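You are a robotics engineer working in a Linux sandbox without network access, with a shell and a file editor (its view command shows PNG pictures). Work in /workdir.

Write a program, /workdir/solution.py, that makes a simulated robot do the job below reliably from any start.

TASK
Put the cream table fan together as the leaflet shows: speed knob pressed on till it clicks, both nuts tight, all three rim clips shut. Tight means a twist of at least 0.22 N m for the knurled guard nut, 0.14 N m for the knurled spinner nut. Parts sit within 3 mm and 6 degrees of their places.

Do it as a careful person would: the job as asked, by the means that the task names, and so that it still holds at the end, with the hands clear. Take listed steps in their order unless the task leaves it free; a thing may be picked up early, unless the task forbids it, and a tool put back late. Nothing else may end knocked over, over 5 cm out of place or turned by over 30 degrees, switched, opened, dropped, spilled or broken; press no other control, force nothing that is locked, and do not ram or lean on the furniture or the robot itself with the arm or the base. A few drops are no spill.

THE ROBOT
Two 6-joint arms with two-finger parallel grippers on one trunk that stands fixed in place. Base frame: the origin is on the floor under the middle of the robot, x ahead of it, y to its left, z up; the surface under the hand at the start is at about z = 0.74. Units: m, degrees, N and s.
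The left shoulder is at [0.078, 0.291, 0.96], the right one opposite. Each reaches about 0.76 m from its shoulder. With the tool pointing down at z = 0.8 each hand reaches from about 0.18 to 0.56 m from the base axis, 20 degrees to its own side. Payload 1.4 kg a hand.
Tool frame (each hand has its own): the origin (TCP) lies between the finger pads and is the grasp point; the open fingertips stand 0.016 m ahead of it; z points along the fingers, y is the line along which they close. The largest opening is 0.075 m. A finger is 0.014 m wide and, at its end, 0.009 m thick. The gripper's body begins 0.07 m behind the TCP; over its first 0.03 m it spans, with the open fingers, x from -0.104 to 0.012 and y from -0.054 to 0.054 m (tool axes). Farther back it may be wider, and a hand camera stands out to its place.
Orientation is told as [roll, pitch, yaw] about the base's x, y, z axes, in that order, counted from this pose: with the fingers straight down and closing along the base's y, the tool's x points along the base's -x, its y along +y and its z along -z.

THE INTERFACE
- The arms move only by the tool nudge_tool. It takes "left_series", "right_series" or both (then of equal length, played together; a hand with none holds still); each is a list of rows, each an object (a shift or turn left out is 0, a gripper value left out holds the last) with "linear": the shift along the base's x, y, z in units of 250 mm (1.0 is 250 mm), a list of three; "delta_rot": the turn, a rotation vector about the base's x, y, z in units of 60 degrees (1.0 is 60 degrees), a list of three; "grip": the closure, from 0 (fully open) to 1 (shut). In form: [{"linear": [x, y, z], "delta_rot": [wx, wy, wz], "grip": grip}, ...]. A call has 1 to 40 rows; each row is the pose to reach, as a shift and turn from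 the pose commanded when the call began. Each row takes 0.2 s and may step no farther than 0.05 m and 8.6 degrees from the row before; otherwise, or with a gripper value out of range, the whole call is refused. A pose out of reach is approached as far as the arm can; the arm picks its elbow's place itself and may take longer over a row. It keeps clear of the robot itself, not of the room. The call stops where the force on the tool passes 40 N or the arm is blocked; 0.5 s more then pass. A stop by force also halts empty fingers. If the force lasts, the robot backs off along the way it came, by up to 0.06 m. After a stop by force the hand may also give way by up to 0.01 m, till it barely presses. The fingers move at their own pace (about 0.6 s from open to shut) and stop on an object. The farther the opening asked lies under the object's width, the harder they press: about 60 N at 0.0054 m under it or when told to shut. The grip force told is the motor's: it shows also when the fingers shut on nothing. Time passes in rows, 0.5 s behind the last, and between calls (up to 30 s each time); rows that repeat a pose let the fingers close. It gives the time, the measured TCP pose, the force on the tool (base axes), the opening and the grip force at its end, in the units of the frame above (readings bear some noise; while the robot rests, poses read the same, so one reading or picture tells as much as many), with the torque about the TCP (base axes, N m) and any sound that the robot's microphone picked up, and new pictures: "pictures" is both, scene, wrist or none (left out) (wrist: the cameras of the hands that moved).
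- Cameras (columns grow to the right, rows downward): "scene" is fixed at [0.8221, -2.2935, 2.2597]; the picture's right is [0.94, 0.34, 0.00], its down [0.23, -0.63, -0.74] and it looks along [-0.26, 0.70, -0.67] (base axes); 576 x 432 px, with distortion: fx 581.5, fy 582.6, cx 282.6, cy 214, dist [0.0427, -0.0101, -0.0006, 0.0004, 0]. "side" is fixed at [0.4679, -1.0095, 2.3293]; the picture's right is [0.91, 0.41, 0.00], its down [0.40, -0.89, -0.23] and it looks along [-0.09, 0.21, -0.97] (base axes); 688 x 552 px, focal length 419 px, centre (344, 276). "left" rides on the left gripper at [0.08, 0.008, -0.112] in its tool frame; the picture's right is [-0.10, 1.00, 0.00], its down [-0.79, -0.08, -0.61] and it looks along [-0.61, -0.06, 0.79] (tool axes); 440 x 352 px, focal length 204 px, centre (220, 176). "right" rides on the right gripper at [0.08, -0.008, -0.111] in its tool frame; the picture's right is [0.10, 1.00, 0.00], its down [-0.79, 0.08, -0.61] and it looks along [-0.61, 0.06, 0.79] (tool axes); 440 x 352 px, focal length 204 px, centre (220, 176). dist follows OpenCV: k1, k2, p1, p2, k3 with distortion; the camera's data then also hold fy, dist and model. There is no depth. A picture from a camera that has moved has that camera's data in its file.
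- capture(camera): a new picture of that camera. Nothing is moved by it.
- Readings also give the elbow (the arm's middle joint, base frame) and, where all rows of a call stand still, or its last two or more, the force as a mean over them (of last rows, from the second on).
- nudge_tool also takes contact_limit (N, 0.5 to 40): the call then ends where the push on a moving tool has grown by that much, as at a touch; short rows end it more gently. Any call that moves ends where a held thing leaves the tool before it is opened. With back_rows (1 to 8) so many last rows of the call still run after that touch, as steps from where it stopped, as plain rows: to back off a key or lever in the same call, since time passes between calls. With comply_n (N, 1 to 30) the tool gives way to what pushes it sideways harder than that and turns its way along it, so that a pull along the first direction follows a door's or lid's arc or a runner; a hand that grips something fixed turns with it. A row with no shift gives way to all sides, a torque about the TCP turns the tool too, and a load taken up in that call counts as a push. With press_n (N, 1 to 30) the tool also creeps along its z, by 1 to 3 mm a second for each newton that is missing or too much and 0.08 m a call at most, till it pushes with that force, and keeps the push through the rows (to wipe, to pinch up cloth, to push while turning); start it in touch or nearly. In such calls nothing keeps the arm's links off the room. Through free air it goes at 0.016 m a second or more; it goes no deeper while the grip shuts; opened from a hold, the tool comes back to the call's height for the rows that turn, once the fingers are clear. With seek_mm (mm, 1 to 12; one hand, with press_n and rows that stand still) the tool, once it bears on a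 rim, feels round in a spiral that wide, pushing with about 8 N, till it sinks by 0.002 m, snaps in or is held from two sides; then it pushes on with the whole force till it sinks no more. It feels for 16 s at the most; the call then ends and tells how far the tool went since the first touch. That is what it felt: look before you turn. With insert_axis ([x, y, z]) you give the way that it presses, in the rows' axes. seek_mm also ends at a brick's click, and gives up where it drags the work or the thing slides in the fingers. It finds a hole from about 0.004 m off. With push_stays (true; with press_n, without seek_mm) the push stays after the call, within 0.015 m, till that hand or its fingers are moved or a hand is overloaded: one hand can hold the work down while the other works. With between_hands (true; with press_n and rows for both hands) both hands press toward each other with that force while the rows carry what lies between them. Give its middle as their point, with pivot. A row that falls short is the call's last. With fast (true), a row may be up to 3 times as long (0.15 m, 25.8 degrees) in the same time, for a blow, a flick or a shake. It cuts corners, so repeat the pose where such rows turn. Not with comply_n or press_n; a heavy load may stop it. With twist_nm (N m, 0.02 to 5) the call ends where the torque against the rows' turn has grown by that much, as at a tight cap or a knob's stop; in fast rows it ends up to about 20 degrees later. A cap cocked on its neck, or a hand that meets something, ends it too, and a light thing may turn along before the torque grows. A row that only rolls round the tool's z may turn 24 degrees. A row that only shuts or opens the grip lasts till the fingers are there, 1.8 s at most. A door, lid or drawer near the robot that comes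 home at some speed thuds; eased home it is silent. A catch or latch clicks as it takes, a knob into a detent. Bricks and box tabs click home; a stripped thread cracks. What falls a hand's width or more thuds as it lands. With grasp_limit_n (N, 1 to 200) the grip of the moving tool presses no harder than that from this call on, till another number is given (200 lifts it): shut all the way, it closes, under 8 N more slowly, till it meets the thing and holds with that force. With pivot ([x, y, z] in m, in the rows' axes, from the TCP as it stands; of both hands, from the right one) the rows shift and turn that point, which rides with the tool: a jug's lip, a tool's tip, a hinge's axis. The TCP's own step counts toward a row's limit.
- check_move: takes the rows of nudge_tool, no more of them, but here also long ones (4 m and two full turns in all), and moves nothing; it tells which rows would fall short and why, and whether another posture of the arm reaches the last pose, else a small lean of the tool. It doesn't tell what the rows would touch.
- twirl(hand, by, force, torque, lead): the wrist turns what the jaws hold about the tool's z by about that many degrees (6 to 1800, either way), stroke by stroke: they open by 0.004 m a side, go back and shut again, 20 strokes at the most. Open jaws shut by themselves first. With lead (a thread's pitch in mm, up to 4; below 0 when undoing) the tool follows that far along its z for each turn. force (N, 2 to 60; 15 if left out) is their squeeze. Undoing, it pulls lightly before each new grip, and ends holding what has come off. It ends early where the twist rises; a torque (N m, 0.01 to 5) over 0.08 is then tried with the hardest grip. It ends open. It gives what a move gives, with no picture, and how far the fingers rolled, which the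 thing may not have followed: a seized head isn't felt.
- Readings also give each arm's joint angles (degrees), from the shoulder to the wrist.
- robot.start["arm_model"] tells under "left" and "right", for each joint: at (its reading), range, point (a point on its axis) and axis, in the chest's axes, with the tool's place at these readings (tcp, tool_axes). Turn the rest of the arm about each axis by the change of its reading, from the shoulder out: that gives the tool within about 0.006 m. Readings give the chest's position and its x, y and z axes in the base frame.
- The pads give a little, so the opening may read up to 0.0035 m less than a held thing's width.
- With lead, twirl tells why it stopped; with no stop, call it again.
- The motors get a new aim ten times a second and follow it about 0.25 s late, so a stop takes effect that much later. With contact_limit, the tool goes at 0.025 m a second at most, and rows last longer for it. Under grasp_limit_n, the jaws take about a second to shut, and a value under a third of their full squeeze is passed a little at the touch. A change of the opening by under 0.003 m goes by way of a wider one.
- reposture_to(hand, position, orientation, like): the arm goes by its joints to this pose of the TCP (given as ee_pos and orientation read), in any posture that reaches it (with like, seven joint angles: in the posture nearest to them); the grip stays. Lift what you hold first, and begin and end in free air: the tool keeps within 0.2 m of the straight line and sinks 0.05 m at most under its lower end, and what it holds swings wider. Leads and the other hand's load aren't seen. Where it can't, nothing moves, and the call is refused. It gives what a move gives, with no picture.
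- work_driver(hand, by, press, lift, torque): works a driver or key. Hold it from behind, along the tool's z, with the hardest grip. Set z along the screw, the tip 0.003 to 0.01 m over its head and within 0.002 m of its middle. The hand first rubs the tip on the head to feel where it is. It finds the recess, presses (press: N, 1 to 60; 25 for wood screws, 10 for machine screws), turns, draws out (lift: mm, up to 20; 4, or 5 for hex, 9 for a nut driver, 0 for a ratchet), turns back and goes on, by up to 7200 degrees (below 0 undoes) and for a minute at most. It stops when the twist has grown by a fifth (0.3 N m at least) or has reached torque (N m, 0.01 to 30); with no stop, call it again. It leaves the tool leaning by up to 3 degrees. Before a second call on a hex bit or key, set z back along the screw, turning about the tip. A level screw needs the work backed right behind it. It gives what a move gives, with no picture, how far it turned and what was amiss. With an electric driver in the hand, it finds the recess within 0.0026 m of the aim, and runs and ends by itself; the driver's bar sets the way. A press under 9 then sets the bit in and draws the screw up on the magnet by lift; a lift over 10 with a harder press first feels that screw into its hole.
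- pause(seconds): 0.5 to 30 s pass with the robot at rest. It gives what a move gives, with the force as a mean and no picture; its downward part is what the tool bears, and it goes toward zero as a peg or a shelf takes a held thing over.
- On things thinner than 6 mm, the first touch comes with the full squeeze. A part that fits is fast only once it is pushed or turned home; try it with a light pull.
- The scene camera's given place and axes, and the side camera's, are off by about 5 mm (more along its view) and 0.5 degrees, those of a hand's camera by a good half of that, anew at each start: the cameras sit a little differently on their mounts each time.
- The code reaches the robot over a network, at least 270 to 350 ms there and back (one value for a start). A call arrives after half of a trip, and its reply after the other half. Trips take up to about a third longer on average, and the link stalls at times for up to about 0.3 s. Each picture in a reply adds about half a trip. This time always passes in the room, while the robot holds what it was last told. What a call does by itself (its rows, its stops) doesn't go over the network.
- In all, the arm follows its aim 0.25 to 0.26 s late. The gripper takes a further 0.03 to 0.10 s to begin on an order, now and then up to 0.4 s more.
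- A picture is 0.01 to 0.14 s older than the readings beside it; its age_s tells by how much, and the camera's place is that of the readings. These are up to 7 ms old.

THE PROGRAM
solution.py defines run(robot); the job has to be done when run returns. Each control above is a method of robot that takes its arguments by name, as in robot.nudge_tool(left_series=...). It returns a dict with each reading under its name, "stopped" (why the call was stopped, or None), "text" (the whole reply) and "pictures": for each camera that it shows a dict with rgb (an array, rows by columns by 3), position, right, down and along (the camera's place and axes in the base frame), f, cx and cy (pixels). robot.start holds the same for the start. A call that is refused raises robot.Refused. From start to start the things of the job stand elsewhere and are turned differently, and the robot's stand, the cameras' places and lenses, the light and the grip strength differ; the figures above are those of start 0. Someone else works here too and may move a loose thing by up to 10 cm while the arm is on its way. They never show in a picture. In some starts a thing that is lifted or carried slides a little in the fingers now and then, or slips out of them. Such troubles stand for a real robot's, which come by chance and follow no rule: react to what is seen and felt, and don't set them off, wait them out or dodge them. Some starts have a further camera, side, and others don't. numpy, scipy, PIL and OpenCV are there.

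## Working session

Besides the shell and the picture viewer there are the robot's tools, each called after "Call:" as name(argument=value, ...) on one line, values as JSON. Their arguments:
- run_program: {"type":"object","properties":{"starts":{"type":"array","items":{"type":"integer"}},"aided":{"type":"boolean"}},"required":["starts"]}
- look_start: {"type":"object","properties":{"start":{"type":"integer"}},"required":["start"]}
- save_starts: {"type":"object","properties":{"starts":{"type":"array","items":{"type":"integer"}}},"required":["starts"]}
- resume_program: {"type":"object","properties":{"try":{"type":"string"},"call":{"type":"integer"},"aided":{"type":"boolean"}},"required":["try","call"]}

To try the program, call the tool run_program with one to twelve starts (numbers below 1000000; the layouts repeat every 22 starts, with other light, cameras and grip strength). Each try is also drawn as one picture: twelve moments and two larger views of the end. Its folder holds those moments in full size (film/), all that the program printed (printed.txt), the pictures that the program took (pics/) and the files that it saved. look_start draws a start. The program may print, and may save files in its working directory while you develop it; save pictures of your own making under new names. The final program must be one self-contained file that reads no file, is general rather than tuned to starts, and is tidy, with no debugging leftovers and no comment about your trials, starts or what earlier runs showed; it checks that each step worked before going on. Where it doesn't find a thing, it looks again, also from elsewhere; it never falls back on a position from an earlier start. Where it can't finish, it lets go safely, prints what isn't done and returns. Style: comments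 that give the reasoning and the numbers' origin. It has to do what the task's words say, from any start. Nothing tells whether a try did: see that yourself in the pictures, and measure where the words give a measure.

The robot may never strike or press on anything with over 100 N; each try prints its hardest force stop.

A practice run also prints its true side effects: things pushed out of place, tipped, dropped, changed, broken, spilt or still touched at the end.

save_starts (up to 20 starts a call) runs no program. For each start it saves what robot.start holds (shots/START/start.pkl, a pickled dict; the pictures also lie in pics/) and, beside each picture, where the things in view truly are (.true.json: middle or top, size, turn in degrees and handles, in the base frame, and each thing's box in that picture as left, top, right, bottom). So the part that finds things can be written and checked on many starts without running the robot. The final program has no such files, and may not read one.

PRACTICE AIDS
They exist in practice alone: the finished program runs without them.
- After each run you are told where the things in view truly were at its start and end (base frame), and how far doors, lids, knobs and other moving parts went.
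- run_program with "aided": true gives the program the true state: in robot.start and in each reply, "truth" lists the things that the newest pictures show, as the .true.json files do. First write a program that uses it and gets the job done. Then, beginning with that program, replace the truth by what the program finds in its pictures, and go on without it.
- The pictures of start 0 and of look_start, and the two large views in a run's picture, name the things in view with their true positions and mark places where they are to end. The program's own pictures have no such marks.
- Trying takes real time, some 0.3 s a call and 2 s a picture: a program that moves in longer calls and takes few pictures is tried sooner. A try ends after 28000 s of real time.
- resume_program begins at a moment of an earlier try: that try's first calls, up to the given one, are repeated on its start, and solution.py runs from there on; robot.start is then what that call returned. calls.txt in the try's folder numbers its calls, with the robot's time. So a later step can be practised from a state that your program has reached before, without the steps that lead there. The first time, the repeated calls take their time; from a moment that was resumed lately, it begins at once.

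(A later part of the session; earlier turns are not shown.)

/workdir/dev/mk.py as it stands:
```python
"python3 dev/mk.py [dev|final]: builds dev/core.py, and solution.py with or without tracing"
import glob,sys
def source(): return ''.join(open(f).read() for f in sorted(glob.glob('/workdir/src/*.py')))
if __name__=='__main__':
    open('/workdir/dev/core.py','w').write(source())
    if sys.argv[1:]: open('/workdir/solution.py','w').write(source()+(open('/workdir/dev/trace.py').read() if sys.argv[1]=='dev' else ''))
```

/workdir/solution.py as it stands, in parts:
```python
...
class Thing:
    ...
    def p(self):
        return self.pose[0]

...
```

```bash
cd /workdir && python3 dev/mk.py final && cp -r src dev/old/src_052 && python3 -c "
import ast,builtins,re
s=open('solution.py').read(); t=ast.parse(s)
names={n.id for n in ast.walk(t) if isinstance(n,ast.Name) and isinstance(n.ctx,ast.Load)}|{n.attr for n in ast.walk(t) if isinstance(n,ast.Attribute)}
defs=[n.name for n in ast.walk(t) if isinstance(n,(ast.FunctionDef,ast.ClassDef))]+[n.id for n in ast.walk(t) if isinstance(n,ast.Name) and isinstance(n.ctx,ast.Store)]
print('unused:',sorted({d for d in defs if d not in names and not d.startswith('_')}))
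known=set(defs)|set(dir(builtins))|{a.arg for n in ast.walk(t) if isinstance(n,ast.arguments) for a in n.args+n.kwonlyargs+[x for x in (n.vararg,n.kwarg) if x]}|{(a.asname or a.name) for n in ast.walk(t) if isinstance(n,(ast.Import,ast.ImportFrom)) for a in n.names}|{n.name for n in ast.walk(t) if isinstance(n,ast.ExceptHandler)}
print('undefined:',sorted({n.id for n in ast.walk(t) if isinstance(n,ast.Name)}-known))
print(len(s.splitlines()),'lines; longest',max(map(len,s.splitlines())))
"; grep -n -i "truth\|open(\|pickle\|trial\|layout\|debug\|TODO" solution.py
```

```text
unused: ['on_plane', 'run']
undefined: []
2895 lines; longest 120
168:    """One arm: its readings, and the errors that separate them from the truth."""
344:# The readings lie degrees off the truth, mostly by constant errors of the joints' zeros.
```

Call:
run_program(starts=[373,374,375,376,377,378,379,380,381,382,383,384])

```text
start 373: the program ran to its end; ended at 1861 s after 679 calls; force stops 0; side effects: none; picture: runs/052_start373/film.png
truly, at the start (base frame, m): cream table fan middle [0.506, -0.032, 0.841], turned 138.0 degrees; rear guard middle [0.583, -0.212, 0.757], turned -45.0 degrees; blue propeller middle [0.731, -0.108, 0.753], turned 43.0 degrees; front guard middle [0.304, 0.08, 0.768], turned -36.0 degrees; speed knob middle [0.423, 0.303, 0.749], turned 68.0 degrees; knurled guard nut middle [0.508, 0.162, 0.747], turned -115.0 degrees; knurled spinner nut middle [0.43, 0.214, 0.749], turned 138.0 degrees; red plug middle [0.175, 0.398, 0.746], turned -45.0 degrees; red plug middle [0.147, 0.427, 0.746], turned -45.0 degrees; yellow plug middle [0.203, 0.37, 0.746], turned -45.0 degrees; yellow plug middle [0.232, 0.342, 0.746], turned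 -45.0 degrees; red plug middle [0.26, 0.314, 0.746], turned -45.0 degrees; red plug middle [0.288, 0.285, 0.746], turned -45.0 degrees; yellow test lead middle [0.124, 0.263, 0.742]; red test lead middle [0.181, 0.207, 0.742]; back rim clip middle [0.365, 0.163, 0.748], turned to 110.0 degrees (shut 0.0, open 110.0)
truly, at the end (base frame, m): cream table fan middle [0.506, -0.033, 0.841], turned 137.0 degrees; rear guard middle [0.485, -0.055, 0.907], turned -41.0 degrees; blue propeller middle [0.49, -0.057, 0.922], turned 13.0 degrees; front guard middle [0.484, -0.055, 0.949], turned -103.0 degrees; speed knob middle [0.552, 0.017, 0.773], turned -106.0 degrees; knurled guard nut middle [0.485, -0.055, 0.899], turned -107.0 degrees; knurled spinner nut middle [0.485, -0.055, 0.945], turned 180.0 degrees; right rim clip middle [0.42, -0.123, 0.919], turned to 0.0 degrees (shut 0.0, open 110.0); yellow plug middle [0.232, 0.342, 0.746], turned -45.0 degrees; red plug middle [0.26, 0.314, 0.746], turned -45.0 degrees; yellow plug middle [0.203, 0.37, 0.746], turned -45.0 degrees; red plug middle [0.288, 0.285, 0.746], turned -45.0 degrees; red plug middle [0.175, 0.398, 0.746], turned -45.0 degrees; red plug middle [0.147, 0.427, 0.746], turned -45.0 degrees; yellow test lead middle [0.124, 0.263, 0.742]; red test lead middle [0.181, 0.207, 0.742]
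truly, parts that move: back rim clip turns from 0 (shut) to 110 (open) degrees: 110 at the start, 0.2 to 110 on the way, 0.2 at the end; left rim clip turns from 0 (shut) to 110 (open) degrees: 110 at the start, -0 to 110 on the way, 0 at the end; right rim clip turns from 0 (shut) to 110 (open) degrees: 110 at the start, -0 to 110 on the way, 0 at the end
fit_guard_nut: the guard nut is not where it was
The fan is put together.

start 374: the program ran to its end; ended at 1882 s after 715 calls; force stops 0; side effects: none; picture: runs/052_start374/film.png
truly, at the start (base frame, m): cream table fan middle [0.427, -0.075, 0.841], turned -42.0 degrees; rear guard middle [0.579, -0.272, 0.757], turned 65.0 degrees; blue propeller middle [0.656, -0.028, 0.753], turned -130.0 degrees; front guard middle [0.278, 0.076, 0.768], turned -47.0 degrees; speed knob middle [0.425, 0.197, 0.749], turned 43.0 degrees; knurled guard nut middle [0.489, 0.157, 0.747], turned 158.0 degrees; knurled spinner nut middle [0.571, 0.14, 0.749], turned -159.0 degrees; back rim clip middle [0.353, 0.147, 0.748], turned to 110.0 degrees (shut 0.0, open 110.0); right rim clip middle [0.302, -0.025, 0.748], turned to 110.0 degrees (shut 0.0, open 110.0); red plug middle [0.288, 0.285, 0.746], turned -45.0 degrees; red test lead middle [0.181, 0.207, 0.742]; left rim clip middle [0.179, 0.105, 0.748], turned to 110.0 degrees (shut 0.0, open 110.0); red plug middle [0.26, 0.314, 0.746], turned -45.0 degrees; yellow plug middle [0.232, 0.342, 0.746], turned -45.0 degrees; yellow test lead middle [0.124, 0.263, 0.742]; yellow plug middle [0.203, 0.37, 0.746], turned -45.0 degrees
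truly, at the end (base frame, m): cream table fan middle [0.427, -0.075, 0.841], turned -43.0 degrees; rear guard middle [0.448, -0.052, 0.907], turned 138.0 degrees; blue propeller middle [0.443, -0.052, 0.922], turned -152.0 degrees; front guard middle [0.447, -0.053, 0.949], turned -44.0 degrees; speed knob middle [0.381, -0.125, 0.773], turned 32.0 degrees; knurled guard nut middle [0.448, -0.053, 0.899], turned -153.0 degrees; knurled spinner nut middle [0.448, -0.053, 0.945], turned -170.0 degrees; red plug middle [0.26, 0.314, 0.746], turned -45.0 degrees; yellow plug middle [0.232, 0.342, 0.746], turned -45.0 degrees; red plug middle [0.288, 0.285, 0.746], turned -45.0 degrees; yellow plug middle [0.203, 0.37, 0.746], turned -45.0 degrees; right rim clip middle [0.473, -0.144, 0.919], turned to 0.0 degrees (shut 0.0, open 110.0); red test lead middle [0.181, 0.207, 0.742]; yellow test lead middle [0.124, 0.263, 0.742]; red plug middle [0.034, 0.54, 0.746], turned -45.0 degrees; back rim clip middle [0.512, 0.015, 0.919], turned to 0.0 degrees (shut 0.0, open 110.0)
truly, parts that move: back rim clip turns from 0 (shut) to 110 (open) degrees: 110 at the start, -0 to 110 on the way, 0 at the end; right rim clip turns from 0 (shut) to 110 (open) degrees: 110 at the start, -0 to 110 on the way, 0 at the end; left rim clip turns from 0 (shut) to 110 (open) degrees: 110 at the start, -0 to 110 on the way, 0 at the end
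The fan is put together.

start 375: the program ran to its end; ended at 1762 s after 677 calls; force stops 0; side effects: none; picture: runs/052_start375/film.png
truly, at the start (base frame, m): cream table fan middle [0.429, -0.07, 0.841], turned -42.0 degrees; rear guard middle [0.563, -0.206, 0.757], turned -38.0 degrees; blue propeller middle [0.67, -0.009, 0.753], turned 39.0 degrees; front guard middle [0.289, 0.08, 0.768], turned -35.0 degrees; speed knob middle [0.462, 0.11, 0.749], turned 54.0 degrees; knurled guard nut middle [0.514, 0.054, 0.747], turned 136.0 degrees; knurled spinner nut middle [0.354, 0.254, 0.749], turned -148.0 degrees; back rim clip middle [0.349, 0.164, 0.748], turned to 110.0 degrees (shut 0.0, open 110.0); right rim clip middle [0.332, -0.014, 0.748], turned to 110.0 degrees (shut 0.0, open 110.0); left rim clip middle [0.186, 0.09, 0.748], turned to 110.0 degrees (shut 0.0, open 110.0); red plug middle [0.288, 0.285, 0.746], turned -45.0 degrees; red test lead middle [0.181, 0.207, 0.742]; red plug middle [0.26, 0.314, 0.746], turned -45.0 degrees; yellow plug middle [0.232, 0.342, 0.746], turned -45.0 degrees
truly, at the end (base frame, m): cream table fan middle [0.429, -0.07, 0.841], turned -42.0 degrees; rear guard middle [0.449, -0.048, 0.907], turned -41.0 degrees; blue propeller middle [0.451, -0.052, 0.922], turned -27.0 degrees; front guard middle [0.448, -0.048, 0.949], turned -43.0 degrees; speed knob middle [0.383, -0.12, 0.773], turned 49.0 degrees; knurled guard nut middle [0.449, -0.048, 0.899], turned -178.0 degrees; knurled spinner nut middle [0.449, -0.048, 0.945], turned -67.0 degrees; red plug middle [0.288, 0.285, 0.746], turned -45.0 degrees; right rim clip middle [0.476, -0.138, 0.919], turned to 0.0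 degrees (shut 0.0, open 110.0); red test lead middle [0.181, 0.207, 0.742]; red plug middle [0.062, 0.512, 0.746], turned -45.0 degrees; red plug middle [0.034, 0.54, 0.746], turned -45.0 degrees; red test lead middle [-0.045, 0.433, 0.742]; yellow plug middle [0.005, 0.568, 0.746], turned -45.0 degrees; back rim clip middle [0.512, 0.021, 0.919], turned to -0.0 degrees (shut 0.0, open 110.0)
truly, parts that move: back rim clip turns from 0 (shut) to 110 (open) degrees: 110 at the start, -0 to 110 on the way, -0 at the end; right rim clip turns from 0 (shut) to 110 (open) degrees: 110 at the start, -0 to 110 on the way, 0 at the end; left rim clip turns from 0 (shut) to 110 (open) degrees: 110 at the start, -0 to 110 on the way, 0 at the end
The fan is put together.

start 376: the program ran to its end; ended at 2008 s after 751 calls; force stops 0; side effects: none; picture: runs/052_start376/film.png
truly, at the start (base frame, m): cream table fan middle [0.427, -0.084, 0.841], turned -41.0 degrees; rear guard middle [0.559, -0.216, 0.757], turned -48.0 degrees; blue propeller middle [0.691, -0.051, 0.753], turned 5.0 degrees; front guard middle [0.316, 0.116, 0.768], turned -52.0 degrees; speed knob middle [0.438, 0.188, 0.749], turned 30.0 degrees; knurled guard nut middle [0.406, 0.256, 0.747], turned -21.0 degrees; knurled spinner nut middle [0.576, 0.068, 0.749], turned -144.0 degrees; left rim clip middle [0.22, 0.154, 0.748], turned to 110.0 degrees (shut 0.0, open 110.0); back rim clip middle [0.397, 0.18, 0.748], turned to 110.0 degrees (shut 0.0, open 110.0); right rim clip middle [0.331, 0.014, 0.748], turned to 110.0 degrees (shut 0.0, open 110.0); red plug middle [0.288, 0.285, 0.746], turned -45.0 degrees; red test lead middle [0.181, 0.207,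 0.742]; red plug middle [0.26, 0.314, 0.746], turned -45.0 degrees; yellow plug middle [0.232, 0.342, 0.746], turned -45.0 degrees; yellow test lead middle [0.124, 0.263, 0.742]; yellow plug middle [0.203, 0.37, 0.746], turned -45.0 degrees
truly, at the end (base frame, m): cream table fan middle [0.427, -0.083, 0.841], turned -42.0 degrees; rear guard middle [0.447, -0.06, 0.907], turned -40.0 degrees; blue propeller middle [0.448, -0.065, 0.922], turned -43.0 degrees; front guard middle [0.446, -0.061, 0.949], turned -42.0 degrees; speed knob middle [0.382, -0.134, 0.773], turned 58.0 degrees; knurled guard nut middle [0.447, -0.06, 0.899], turned -112.0 degrees; knurled spinner nut middle [0.447, -0.06, 0.945], turned -84.0 degrees; right rim clip middle [0.475, -0.151, 0.919], turned to 0.0 degrees (shut 0.0, open 110.0); red test lead middle [0.181, 0.207, 0.742]; yellow test lead middle [0.124, 0.263, 0.742]; back rim clip middle [0.51, 0.009, 0.919], turned to -0.0 degrees (shut 0.0, open 110.0)
truly, parts that move: left rim clip turns from 0 (shut) to 110 (open) degrees: 110 at the start, -0 to 110 on the way, 0 at the end; back rim clip turns from 0 (shut) to 110 (open) degrees: 110 at the start, -0 to 110 on the way, -0 at the end; right rim clip turns from 0 (shut) to 110 (open) degrees: 110 at the start, -0 to 110 on the way, 0 at the end
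The fan is put together.

start 377: the program ran to its end; ended at 2318 s after 915 calls; force stops 0; side effects: none; picture: runs/052_start377/film.png
truly, at the start (base frame, m): cream table fan middle [0.535, -0.164, 0.841], turned -45.0 degrees; rear guard middle [0.655, -0.289, 0.757], turned -47.0 degrees; blue propeller middle [0.722, -0.064, 0.753], turned -39.0 degrees; front guard middle [0.429, -0.015, 0.768], turned -48.0 degrees; speed knob middle [0.527, 0.216, 0.749], turned 91.0 degrees; knurled guard nut middle [0.627, 0.046, 0.747], turned 55.0 degrees; knurled spinner nut middle [0.448, 0.167, 0.749], turned -102.0 degrees; black plug middle [0.189, 0.384, 0.746], turned -45.0 degrees; black plug middle [0.161, 0.413, 0.746], turned -45.0 degrees; red plug middle [0.217, 0.356, 0.746], turned -45.0 degrees; red plug middle [0.246, 0.328, 0.746], turned -45.0 degrees; right rim clip middle [0.451, -0.116, 0.748], turned to 110.0 degrees (shut 0.0, open 110.0); yellow plug middle [0.274, 0.299, 0.746], turned -45.0 degrees; left rim clip middle [0.331, 0.016, 0.748], turned to 110.0 degrees (shut 0.0, open 110.0); yellow plug middle [0.302, 0.271, 0.746], turned -45.0 degrees; red plug middle [0.331, 0.243, 0.746], turned -45.0 degrees
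truly, at the end (base frame, m): cream table fan middle [0.535, -0.164, 0.841], turned -45.0 degrees; rear guard middle [0.556, -0.143, 0.907], turned -44.0 degrees; blue propeller middle [0.558, -0.147, 0.922], turned -29.0 degrees; front guard middle [0.555, -0.143, 0.949], turned -44.0 degrees; speed knob middle [0.487, -0.212, 0.773], turned 17.0 degrees; knurled guard nut middle [0.557, -0.143, 0.899], turned 21.0 degrees; knurled spinner nut middle [0.557, -0.143, 0.945], turned -53.0 degrees; left rim clip middle [0.464, -0.121, 0.919], turned to 0.0 degrees (shut 0.0, open 110.0); red test lead middle [0.139, 0.249, 0.742]; yellow test lead middle [0.195, 0.193, 0.742]; right rim clip middle [0.582, -0.234, 0.919], turned to 0.0 degrees (shut 0.0, open 110.0); red test lead middle [0.252, 0.136, 0.742]
truly, parts that move: right rim clip turns from 0 (shut) to 110 (open) degrees: 110 at the start, -0 to 110 on the way, 0 at the end; left rim clip turns from 0 (shut) to 110 (open) degrees: 110 at the start, -0 to 110 on the way, 0 at the end; back rim clip turns from 0 (shut) to 110 (open) degrees: 110 at the start, -0 to 110 on the way, -0 at the end
fit_guard_nut: the guard nut is not where it was
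The fan is put together.

start 378: the program ran to its end; ended at 1820 s after 702 calls; force stops 0; side effects: none; picture: runs/052_start378/film.png
truly, at the start (base frame, m): cream table fan middle [0.444, -0.09, 0.841], turned -54.0 degrees; rear guard middle [0.583, -0.212, 0.757], turned -45.0 degrees; blue propeller middle [0.685, -0.045, 0.753], turned 7.0 degrees; front guard middle [0.267, 0.091, 0.768], turned -52.0 degrees; speed knob middle [0.373, 0.001, 0.749], turned -25.0 degrees; knurled guard nut middle [0.573, 0.13, 0.747], turned 111.0 degrees; knurled spinner nut middle [0.343, 0.239, 0.749], turned -63.0 degrees; left rim clip middle [0.171, 0.13, 0.748], turned to 110.0 degrees (shut 0.0, open 110.0); back rim clip middle [0.349, 0.154, 0.748], turned to 110.0 degrees (shut 0.0, open 110.0); right rim clip middle [0.281, -0.011, 0.748], turned to 110.0 degrees (shut 0.0, open 110.0); red test lead middle [0.181, 0.207, 0.742]; red plug middle [0.288, 0.285, 0.746], turned -45.0 degrees; red plug middle [0.26, 0.314, 0.746], turned -45.0 degrees; yellow test lead middle [0.124, 0.263, 0.742]; yellow plug middle [0.232, 0.342, 0.746], turned -45.0 degrees; yellow plug middle [0.203, 0.37, 0.746], turned -45.0 degrees
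truly, at the end (base frame, m): cream table fan middle [0.444, -0.09, 0.841], turned -54.0 degrees; rear guard middle [0.468, -0.072, 0.907], turned -53.0 degrees; blue propeller middle [0.468, -0.077, 0.922], turned -50.0 degrees; front guard middle [0.468, -0.071, 0.949], turned -173.0 degrees; speed knob middle [0.389, -0.13, 0.773], turned 11.0 degrees; knurled guard nut middle [0.468, -0.072, 0.899], turned 41.0 degrees; knurled spinner nut middle [0.468, -0.072, 0.945], turned -40.0 degrees; yellow plug middle [0.232, 0.342, 0.746], turned -45.0 degrees; red plug middle [0.26, 0.314, 0.746], turned -45.0 degrees; back rim clip middle [0.48, -0.165, 0.919], turned to -0.0 degrees (shut 0.0, open 110.0); yellow plug middle [0.203, 0.37, 0.746], turned -45.0 degrees; red plug middle [0.288, 0.285, 0.746], turned -45.0 degrees; red plug middle [0.175, 0.398, 0.746], turned -45.0 degrees; red test lead middle [0.181, 0.207, 0.742]
truly, parts that move: left rim clip turns from 0 (shut) to 110 (open) degrees: 110 at the start, -0 to 110 on the way, 0 at the end; back rim clip turns from 0 (shut) to 110 (open) degrees: 110 at the start, -0 to 110 on the way, -0 at the end; right rim clip turns from 0 (shut) to 110 (open) degrees: 110 at the start, -0 to 110 on the way, 0 at the end
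fit_spinner: the spinner nut is not where it was
The fan is put together.

start 379: the program ran to its end; ended at 1733 s after 653 calls; force stops 0; side effects: none; picture: runs/052_start379/film.png
truly, at the start (base frame, m): cream table fan middle [0.403, -0.046, 0.841], turned -37.0 degrees; rear guard middle [0.536, -0.188, 0.757], turned -43.0 degrees; blue propeller middle [0.656, -0.016, 0.753], turned 5.0 degrees; front guard middle [0.273, 0.092, 0.768], turned -45.0 degrees; speed knob middle [0.502, 0.069, 0.749], turned 143.0 degrees; knurled guard nut middle [0.483, 0.151, 0.747], turned 109.0 degrees; knurled spinner nut middle [0.434, 0.2, 0.749], turned 2.0 degrees; back rim clip middle [0.346, 0.165, 0.748], turned to 110.0 degrees (shut 0.0, open 110.0); right rim clip middle [0.299, -0.008, 0.748], turned to 110.0 degrees (shut 0.0, open 110.0); left rim clip middle [0.173, 0.119, 0.748], turned to 110.0 degrees (shut 0.0, open 110.0); red plug middle [0.253, 0.321, 0.746], turned -45.0 degrees; red test lead middle [0.146, 0.242, 0.742]; red plug middle [0.225, 0.349, 0.746], turned -45.0 degrees; yellow plug middle [0.196, 0.377, 0.746], turned -45.0 degrees
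truly, at the end (base frame, m): cream table fan middle [0.403, -0.045, 0.841], turned -37.0 degrees; rear guard middle [0.421, -0.02, 0.907], turned -36.0 degrees; blue propeller middle [0.422, -0.026, 0.922], turned -42.0 degrees; front guard middle [0.42, -0.021, 0.949], turned -38.0 degrees; speed knob middle [0.362, -0.099, 0.773], turned -155.0 degrees; knurled guard nut middle [0.421, -0.021, 0.899], turned 82.0 degrees; knurled spinner nut middle [0.421, -0.021, 0.945], turned 49.0 degrees; red plug middle [0.225, 0.349, 0.746], turned -45.0 degrees; red plug middle [0.253, 0.321, 0.746], turned -45.0 degrees; yellow plug middle [0.196, 0.377, 0.746], turned -45.0 degrees; right rim clip middle [0.456, -0.108, 0.919], turned to 0.0 degrees (shut 0.0, open 110.0); red test lead middle [0.146, 0.242, 0.742]; black plug middle [0.055, 0.519, 0.746], turned -45.0 degrees; back rim clip middle [0.478, 0.054, 0.919], turned to -0.0 degrees (shut 0.0, open 110.0)
truly, parts that move: back rim clip turns from 0 (shut) to 110 (open) degrees: 110 at the start, -0 to 110 on the way, -0 at the end; right rim clip turns from 0 (shut) to 110 (open) degrees: 110 at the start, -0 to 110 on the way, 0 at the end; left rim clip turns from 0 (shut) to 110 (open) degrees: 110 at the start, -0 to 110 on the way, 0 at the end
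The fan is put together.

start 380: the program ran to its end; ended at 2505 s after 1005 calls; force stops 0; side effects: none; picture: runs/052_start380/film.png
truly, at the start (base frame, m): cream table fan middle [0.434, -0.065, 0.841], turned -50.0 degrees; rear guard middle [0.569, -0.23, 0.757], turned -46.0 degrees; blue propeller middle [0.691, -0.051, 0.753], turned 5.0 degrees; front guard middle [0.29, 0.081, 0.768], turned -51.0 degrees; speed knob middle [0.41, 0.182, 0.749], turned -29.0 degrees; knurled guard nut middle [0.534, 0.18, 0.747], turned -178.0 degrees; knurled spinner nut middle [0.566, 0.113, 0.749], turned 126.0 degrees; red plug middle [0.175, 0.398, 0.746], turned -45.0 degrees; yellow plug middle [0.203, 0.37, 0.746], turned -45.0 degrees; red plug middle [0.147, 0.427, 0.746], turned -45.0 degrees; right rim clip middle [0.307, -0.021, 0.748], turned to 110.0 degrees (shut 0.0, open 110.0); yellow plug middle [0.232, 0.342, 0.746], turned -45.0 degrees; red plug middle [0.26, 0.314, 0.746], turned -45.0 degrees; red plug middle [0.288, 0.285, 0.746], turned -45.0 degrees; red plug middle [0.034, 0.54, 0.746], turned -45.0 degrees; yellow test lead middle [0.124, 0.263, 0.742]
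truly, at the end (base frame, m): cream table fan middle [0.433, -0.064, 0.841], turned -51.0 degrees; rear guard middle [0.457, -0.045, 0.907], turned -50.0 degrees; blue propeller middle [0.452, -0.047, 0.922], turned -121.0 degrees; front guard middle [0.456, -0.045, 0.949], turned -51.0 degrees; speed knob middle [0.38, -0.106, 0.773], turned -59.0 degrees; knurled guard nut middle [0.457, -0.045, 0.899], turned 123.0 degrees; knurled spinner nut middle [0.457, -0.045, 0.945], turned -64.0 degrees; red plug middle [0.26, 0.314, 0.746], turned -45.0 degrees; yellow plug middle [0.232, 0.342, 0.746], turned -45.0 degrees; red plug middle [0.288, 0.285, 0.746], turned -45.0 degrees; yellow plug middle [0.203, 0.37, 0.746], turned -45.0 degrees; red plug middle [0.175, 0.398, 0.746], turned -45.0 degrees; right rim clip middle [0.471, -0.138, 0.919], turned to 0.0 degrees (shut 0.0, open 110.0); red test lead middle [0.181, 0.207, 0.742]; yellow test lead middle [0.124, 0.263, 0.742]; red plug middle [0.034, 0.54, 0.746], turned -45.0 degrees
truly, parts that move: right rim clip turns from 0 (shut) to 110 (open) degrees: 110 at the start, -0 to 110 on the way, 0 at the end; back rim clip turns from 0 (shut) to 110 (open) degrees: 110 at the start, -0 to 110 on the way, -0 at the end; left rim clip turns from 0 (shut) to 110 (open) degrees: 110 at the start, -0 to 110 on the way, 0 at the end
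fit_spinner: the spinner nut is not where it was
The fan is put together.

start 381: the program ran to its end; ended at 1704 s after 650 calls; force stops 0; side effects: none; picture: runs/052_start381/film.png
truly, at the start (base frame, m): cream table fan middle [0.459, -0.078, 0.841], turned -37.0 degrees; rear guard middle [0.587, -0.223, 0.757], turned -46.0 degrees; blue propeller middle [0.721, -0.076, 0.753], turned 130.0 degrees; front guard middle [0.291, 0.068, 0.768], turned -46.0 degrees; speed knob middle [0.477, 0.153, 0.749], turned -134.0 degrees; knurled guard nut middle [0.411, 0.185, 0.747], turned 28.0 degrees; knurled spinner nut middle [0.306, 0.243, 0.749], turned -139.0 degrees; back rim clip middle [0.366, 0.14, 0.748], turned to 110.0 degrees (shut 0.0, open 110.0); left rim clip middle [0.192, 0.096, 0.748], turned to 110.0 degrees (shut 0.0, open 110.0); red plug middle [0.288, 0.285, 0.746], turned -45.0 degrees; red test lead middle [0.181, 0.207, 0.742]; red plug middle [0.26, 0.314, 0.746], turned -45.0 degrees; yellow plug middle [0.232, 0.342, 0.746], turned -45.0 degrees; right rim clip middle [0.317, -0.033, 0.748], turned to 110.0 degrees (shut 0.0, open 110.0); yellow test lead middle [0.124, 0.263, 0.742]; yellow plug middle [0.203, 0.37, 0.746], turned -45.0 degrees
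truly, at the end (base frame, m): cream table fan middle [0.459, -0.078, 0.841], turned -37.0 degrees; rear guard middle [0.477, -0.054, 0.907], turned -37.0 degrees; blue propeller middle [0.481, -0.05, 0.922], turned 87.0 degrees; front guard middle [0.477, -0.055, 0.949], turned -36.0 degrees; speed knob middle [0.418, -0.132, 0.773], turned -133.0 degrees; knurled guard nut middle [0.478, -0.054, 0.899], turned 38.0 degrees; knurled spinner nut middle [0.478, -0.054, 0.945], turned -62.0 degrees; yellow plug middle [0.232, 0.342, 0.746], turned -45.0 degrees; yellow plug middle [0.203, 0.37, 0.746], turned -45.0 degrees; red plug middle [0.26, 0.314, 0.746], turned -45.0 degrees; red plug middle [0.175, 0.398, 0.746], turned -45.0 degrees; red plug middle [0.288, 0.285, 0.746], turned -45.0 degrees; right rim clip middle [0.515, -0.141, 0.919], turned to 0.0 degrees (shut 0.0, open 110.0); yellow test lead middle [0.124, 0.263, 0.742]; red test lead middle [0.181, 0.207, 0.742]; red plug middle [0.062, 0.512, 0.746], turned -45.0 degrees
truly, parts that move: back rim clip turns from 0 (shut) to 110 (open) degrees: 110 at the start, -0 to 110 on the way, 0 at the end; left rim clip turns from 0 (shut) to 110 (open) degrees: 110 at the start, -0 to 110 on the way, 0 at the end; right rim clip turns from 0 (shut) to 110 (open) degrees: 110 at the start, -0 to 110 on the way, 0 at the end
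The fan is put together.

start 382: the program ran to its end; ended at 1751 s after 669 calls; force stops 0; side effects: none; picture: runs/052_start382/film.png
truly, at the start (base frame, m): cream table fan middle [0.454, -0.101, 0.841], turned -45.0 degrees; rear guard middle [0.576, -0.224, 0.757], turned -49.0 degrees; blue propeller middle [0.715, -0.079, 0.753], turned -146.0 degrees; front guard middle [0.306, 0.073, 0.768], turned -43.0 degrees; speed knob middle [0.563, 0.124, 0.749], turned 90.0 degrees; knurled guard nut middle [0.544, 0.032, 0.747], turned 151.0 degrees; knurled spinner nut middle [0.341, 0.264, 0.749], turned 7.0 degrees; back rim clip middle [0.377, 0.148, 0.748], turned to 110.0 degrees (shut 0.0, open 110.0); left rim clip middle [0.206, 0.097, 0.748], turned to 110.0 degrees (shut 0.0, open 110.0); red test lead middle [0.181, 0.207, 0.742]; red plug middle [0.288, 0.285, 0.746], turned -45.0 degrees; red plug middle [0.26, 0.314, 0.746], turned -45.0 degrees; right rim clip middle [0.336, -0.026, 0.748], turned to 110.0 degrees (shut 0.0, open 110.0); yellow plug middle [0.232, 0.342, 0.746], turned -45.0 degrees; yellow test lead middle [0.124, 0.263, 0.742]; yellow plug middle [0.203, 0.37, 0.746], turned -45.0 degrees
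truly, at the end (base frame, m): cream table fan middle [0.454, -0.1, 0.841], turned -46.0 degrees; rear guard middle [0.475, -0.079, 0.907], turned -46.0 degrees; blue propeller middle [0.47, -0.079, 0.922], turned -144.0 degrees; front guard middle [0.474, -0.08, 0.949], turned -48.0 degrees; speed knob middle [0.405, -0.147, 0.773], turned 74.0 degrees; knurled guard nut middle [0.475, -0.079, 0.899], turned -125.0 degrees; knurled spinner nut middle [0.475, -0.079, 0.945], turned 76.0 degrees; yellow plug middle [0.232, 0.342, 0.746], turned -45.0 degrees; yellow plug middle [0.203, 0.37, 0.746], turned -45.0 degrees; red plug middle [0.26, 0.314, 0.746], turned -45.0 degrees; red plug middle [0.288, 0.285, 0.746], turned -45.0 degrees; right rim clip middle [0.494, -0.172, 0.919], turned to 0.2 degrees (shut 0.0, open 110.0); yellow test lead middle [0.124, 0.263, 0.742]; red test lead middle [0.181, 0.207, 0.742]; black plug middle [0.09, 0.483, 0.746], turned -45.0 degrees; left rim clip middle [0.385, -0.051, 0.919], turned to 0.0 degrees (shut 0.0, open 110.0)
truly, parts that move: back rim clip turns from 0 (shut) to 110 (open) degrees: 110 at the start, -0 to 110 on the way, 0 at the end; left rim clip turns from 0 (shut) to 110 (open) degrees: 110 at the start, -0 to 110 on the way, 0 at the end; right rim clip turns from 0 (shut) to 110 (open) degrees: 110 at the start, 0.2 to 110 on the way, 0.2 at the end
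The fan is put together.

start 383: the program ran to its end; ended at 1755 s after 663 calls; force stops 0; side effects: none; picture: runs/052_start383/film.png
truly, at the start (base frame, m): cream table fan middle [0.472, -0.11, 0.841], turned -48.0 degrees; rear guard middle [0.616, -0.252, 0.757], turned -47.0 degrees; blue propeller middle [0.736, -0.099, 0.753], turned 19.0 degrees; front guard middle [0.354, 0.04, 0.768], turned -37.0 degrees; speed knob middle [0.641, 0.082, 0.749], turned -30.0 degrees; knurled guard nut middle [0.471, 0.143, 0.747], turned -168.0 degrees; knurled spinner nut middle [0.509, 0.221, 0.749], turned -82.0 degrees; red plug middle [0.182, 0.391, 0.746], turned -45.0 degrees; red plug middle [0.21, 0.363, 0.746], turned -45.0 degrees; black plug middle [0.154, 0.42, 0.746], turned -45.0 degrees; yellow plug middle [0.239, 0.335, 0.746], turned -45.0 degrees; yellow plug middle [0.267, 0.306, 0.746], turned -45.0 degrees; red plug middle [0.295, 0.278, 0.746], turned -45.0 degrees; red plug middle [0.324, 0.25, 0.746], turned -45.0 degrees; red test lead middle [0.104, 0.284, 0.742]; yellow test lead middle [0.16, 0.228, 0.742]
truly, at the end (base frame, m): cream table fan middle [0.472, -0.109, 0.841], turned -49.0 degrees; rear guard middle [0.494, -0.09, 0.907], turned -48.0 degrees; blue propeller middle [0.497, -0.094, 0.922], turned -17.0 degrees; front guard middle [0.493, -0.09, 0.949], turned -48.0 degrees; speed knob middle [0.42, -0.154, 0.773], turned -49.0 degrees; knurled guard nut middle [0.494, -0.09, 0.899], turned -166.0 degrees; knurled spinner nut middle [0.494, -0.09, 0.945], turned -123.0 degrees; yellow plug middle [0.267, 0.306, 0.746], turned -45.0 degrees; red plug middle [0.295, 0.278, 0.746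], turned -45.0 degrees; red plug middle [0.324, 0.25, 0.746], turned -45.0 degrees; right rim clip middle [0.513, -0.183, 0.919], turned to 0.0 degrees (shut 0.0, open 110.0); yellow test lead middle [0.16, 0.228, 0.742]; red test lead middle [0.217, 0.171, 0.742]; red test lead middle [-0.009, 0.398, 0.742]
truly, parts that move: back rim clip turns from 0 (shut) to 110 (open) degrees: 110 at the start, -0 to 110 on the way, -0 at the end; left rim clip turns from 0 (shut) to 110 (open) degrees: 110 at the start, -0 to 110 on the way, 0 at the end; right rim clip turns from 0 (shut) to 110 (open) degrees: 110 at the start, -0 to 110 on the way, 0 at the end
The fan is put together.

start 384: the program ran to its end; ended at 2003 s after 758 calls; force stops 0; side effects: none; picture: runs/052_start384/film.png
truly, at the start (base frame, m): cream table fan middle [0.504, -0.042, 0.841], turned 140.0 degrees; rear guard middle [0.64, -0.206, 0.757], turned 116.0 degrees; blue propeller middle [0.726, 0.003, 0.753], turned -46.0 degrees; front guard middle [0.317, 0.109, 0.768], turned -40.0 degrees; speed knob middle [0.399, 0.263, 0.749], turned 145.0 degrees; knurled guard nut middle [0.592, 0.076, 0.747], turned -34.0 degrees; knurled spinner nut middle [0.482, 0.169, 0.749], turned 146.0 degrees; left rim clip middle [0.215, 0.128, 0.748], turned to 110.0 degrees (shut 0.0, open 110.0); red test lead middle [0.217, 0.242, 0.742]; back rim clip middle [0.384, 0.188, 0.748], turned to 110.0 degrees (shut 0.0, open 110.0); red plug middle [0.324, 0.321, 0.746], turned -45.0 degrees; red plug middle [0.295, 0.349, 0.746], turned -45.0 degrees; yellow test lead middle [0.16, 0.299, 0.742]; right rim clip middle [0.352, 0.012, 0.748], turned to 110.0 degrees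 (shut 0.0, open 110.0); yellow plug middle [0.267, 0.377, 0.746], turned -45.0 degrees; yellow plug middle [0.239, 0.405, 0.746], turned -45.0 degrees
truly, at the end (base frame, m): cream table fan middle [0.504, -0.042, 0.841], turned 140.0 degrees; rear guard middle [0.485, -0.065, 0.907], turned 141.0 degrees; blue propeller middle [0.482, -0.069, 0.922], turned -82.0 degrees; front guard middle [0.484, -0.065, 0.949], turned -98.0 degrees; speed knob middle [0.548, 0.01, 0.773], turned 25.0 degrees; knurled guard nut middle [0.485, -0.065, 0.899], turned 34.0 degrees; knurled spinner nut middle [0.485, -0.065, 0.945], turned -167.0 degrees; yellow plug middle [0.267, 0.377, 0.746], turned -45.0 degrees; red plug middle [0.295, 0.349, 0.746], turned -45.0 degrees; right rim clip middle [0.426, -0.139, 0.919], turned to 0.4 degrees (shut 0.0, open 110.0); red plug middle [0.324, 0.321, 0.746], turned -45.0 degrees; red plug middle [0.182, 0.462, 0.746], turned -45.0 degrees; yellow test lead middle [0.16, 0.299, 0.742]; red test lead middle [0.217, 0.242, 0.742]
truly, parts that move: left rim clip turns from 0 (shut) to 110 (open) degrees: 110 at the start, -0 to 110 on the way, 0.5 at the end; back rim clip turns from 0 (shut) to 110 (open) degrees: 110 at the start, 0 to 110 on the way, 0.4 at the end; right rim clip turns from 0 (shut) to 110 (open) degrees: 110 at the start, -0 to 110 on the way, 0.4 at the end
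The fan is put together.
```

```bash
cd /workdir && cmp solution.py runs/052_start384/solution.py && echo "solution.py = run 052" ; ls runs/052_start384; for s in 373 374 375 376 377 378 379 380 381 382 383 384; do echo "$s: $(tr '\n' '|' < runs/052_start$s/printed.txt)"; done; echo; grep -n -i "twist\|torque" runs/052_start384/calls.txt | cut -c1-260 | tail -8; head -5 runs/052_start384/calls.txt | cut -c1-200; grep -n "on_plane" src/*.py dev/trace.py
```

```text
solution.py = run 052
calls.txt
film
film.png
pics
printed.txt
solution.py
373: fit_guard_nut: the guard nut is not where it was|The fan is put together.|
374: The fan is put together.|
375: The fan is put together.|
376: The fan is put together.|
377: fit_guard_nut: the guard nut is not where it was|The fan is put together.|
378: fit_spinner: the spinner nut is not where it was|The fan is put together.|
379: The fan is put together.|
380: fit_spinner: the spinner nut is not where it was|The fan is put together.|
381: The fan is put together.|
382: The fan is put together.|
383: The fan is put together.|
384: The fan is put together.|

1 1.9 s nudge_tool
2 4.0 s nudge_tool
3 4.3 s capture
4 7.4 s nudge_tool
5 7.8 s capture
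src/a_base.py:338:    def on_plane(self, pixels, z):
```

View /workdir/runs/052_start380/film.png

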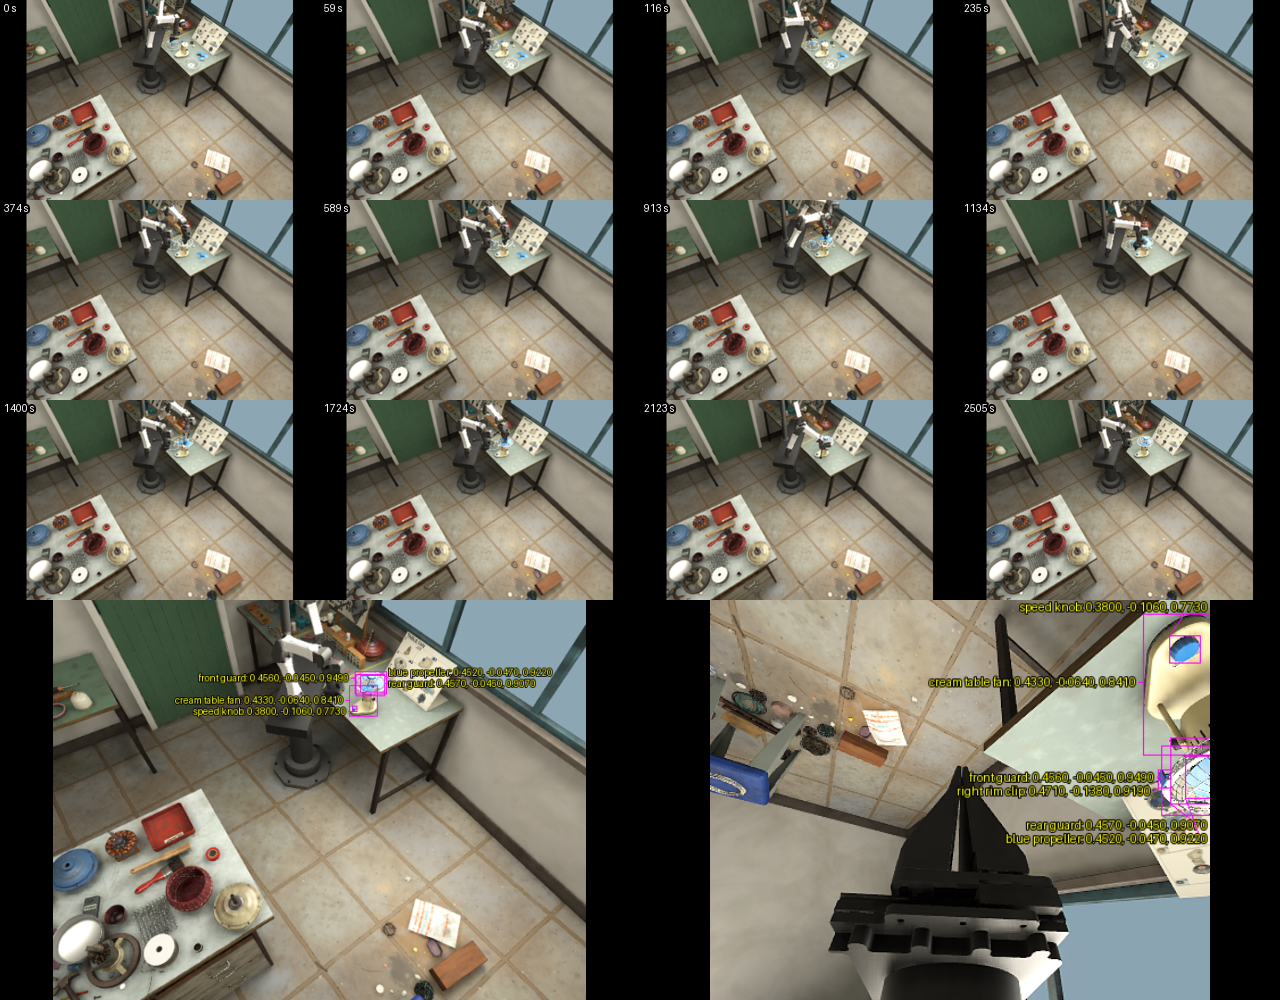

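```bash
cd /workdir && python3 - <<'E'
import sys; sys.path.insert(0,'dev'); from ed import *
sub('a_base.py','''

    def on_plane(self, pixels, z):
        rays = self.rays(pixels)
        return self.p + rays * ((z - self.p[2]) / rays[..., 2:])''','')
E
python3 dev/mk.py final && diff runs/052_start384/solution.py solution.py; python3 - <<'E'
import ast
t=ast.parse(open('/workdir/solution.py').read())
for f in ast.walk(t):
    if isinstance(f,ast.FunctionDef):
        used={n.id for n in ast.walk(f) if isinstance(n,ast.Name)}
        idle=[a.arg for a in f.args.args if a.arg not in used and a.arg!='self']
        if idle: print('unused argument',f.name,idle)
loads={n.attr for n in ast.walk(t) if isinstance(n,ast.Attribute) and isinstance(n.ctx,ast.Load)}
print('attributes never read:',{n.attr for n in ast.walk(t) if isinstance(n,ast.Attribute) and isinstance(n.ctx,ast.Store)}-loads)
E
python3 -c "import solution; print('imports fine')"; rm -rf __pycache__; echo "twist readings of the last traced runs:"; grep -h -A0 "torque" runs/050_start352/trace.txt | cut -c1-250 | tail -4
```

```text
338,341d337
<     def on_plane(self, pixels, z):
<         rays = self.rays(pixels)
<         return self.p + rays * ((z - self.p[2]) / rays[..., 2:])
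< 
attributes never read: set()
imports fine
twist readings of the last traced runs:
--
 520  1445   !! left stopped in row 5 (left hand): the torque grew by the amount asked; the commanded pose is now the measured one | stopped in row 5 (left hand): the torque grew by the amount asked; the commanded pose is now the measured one F [-0.6
--
 527  1462   !! left stopped in row 13 (left hand): the torque grew by the amount asked; the commanded pose is now the measured one | stopped in row 13 (left hand): the torque grew by the amount asked; the commanded pose is now the measured one F [-0
```

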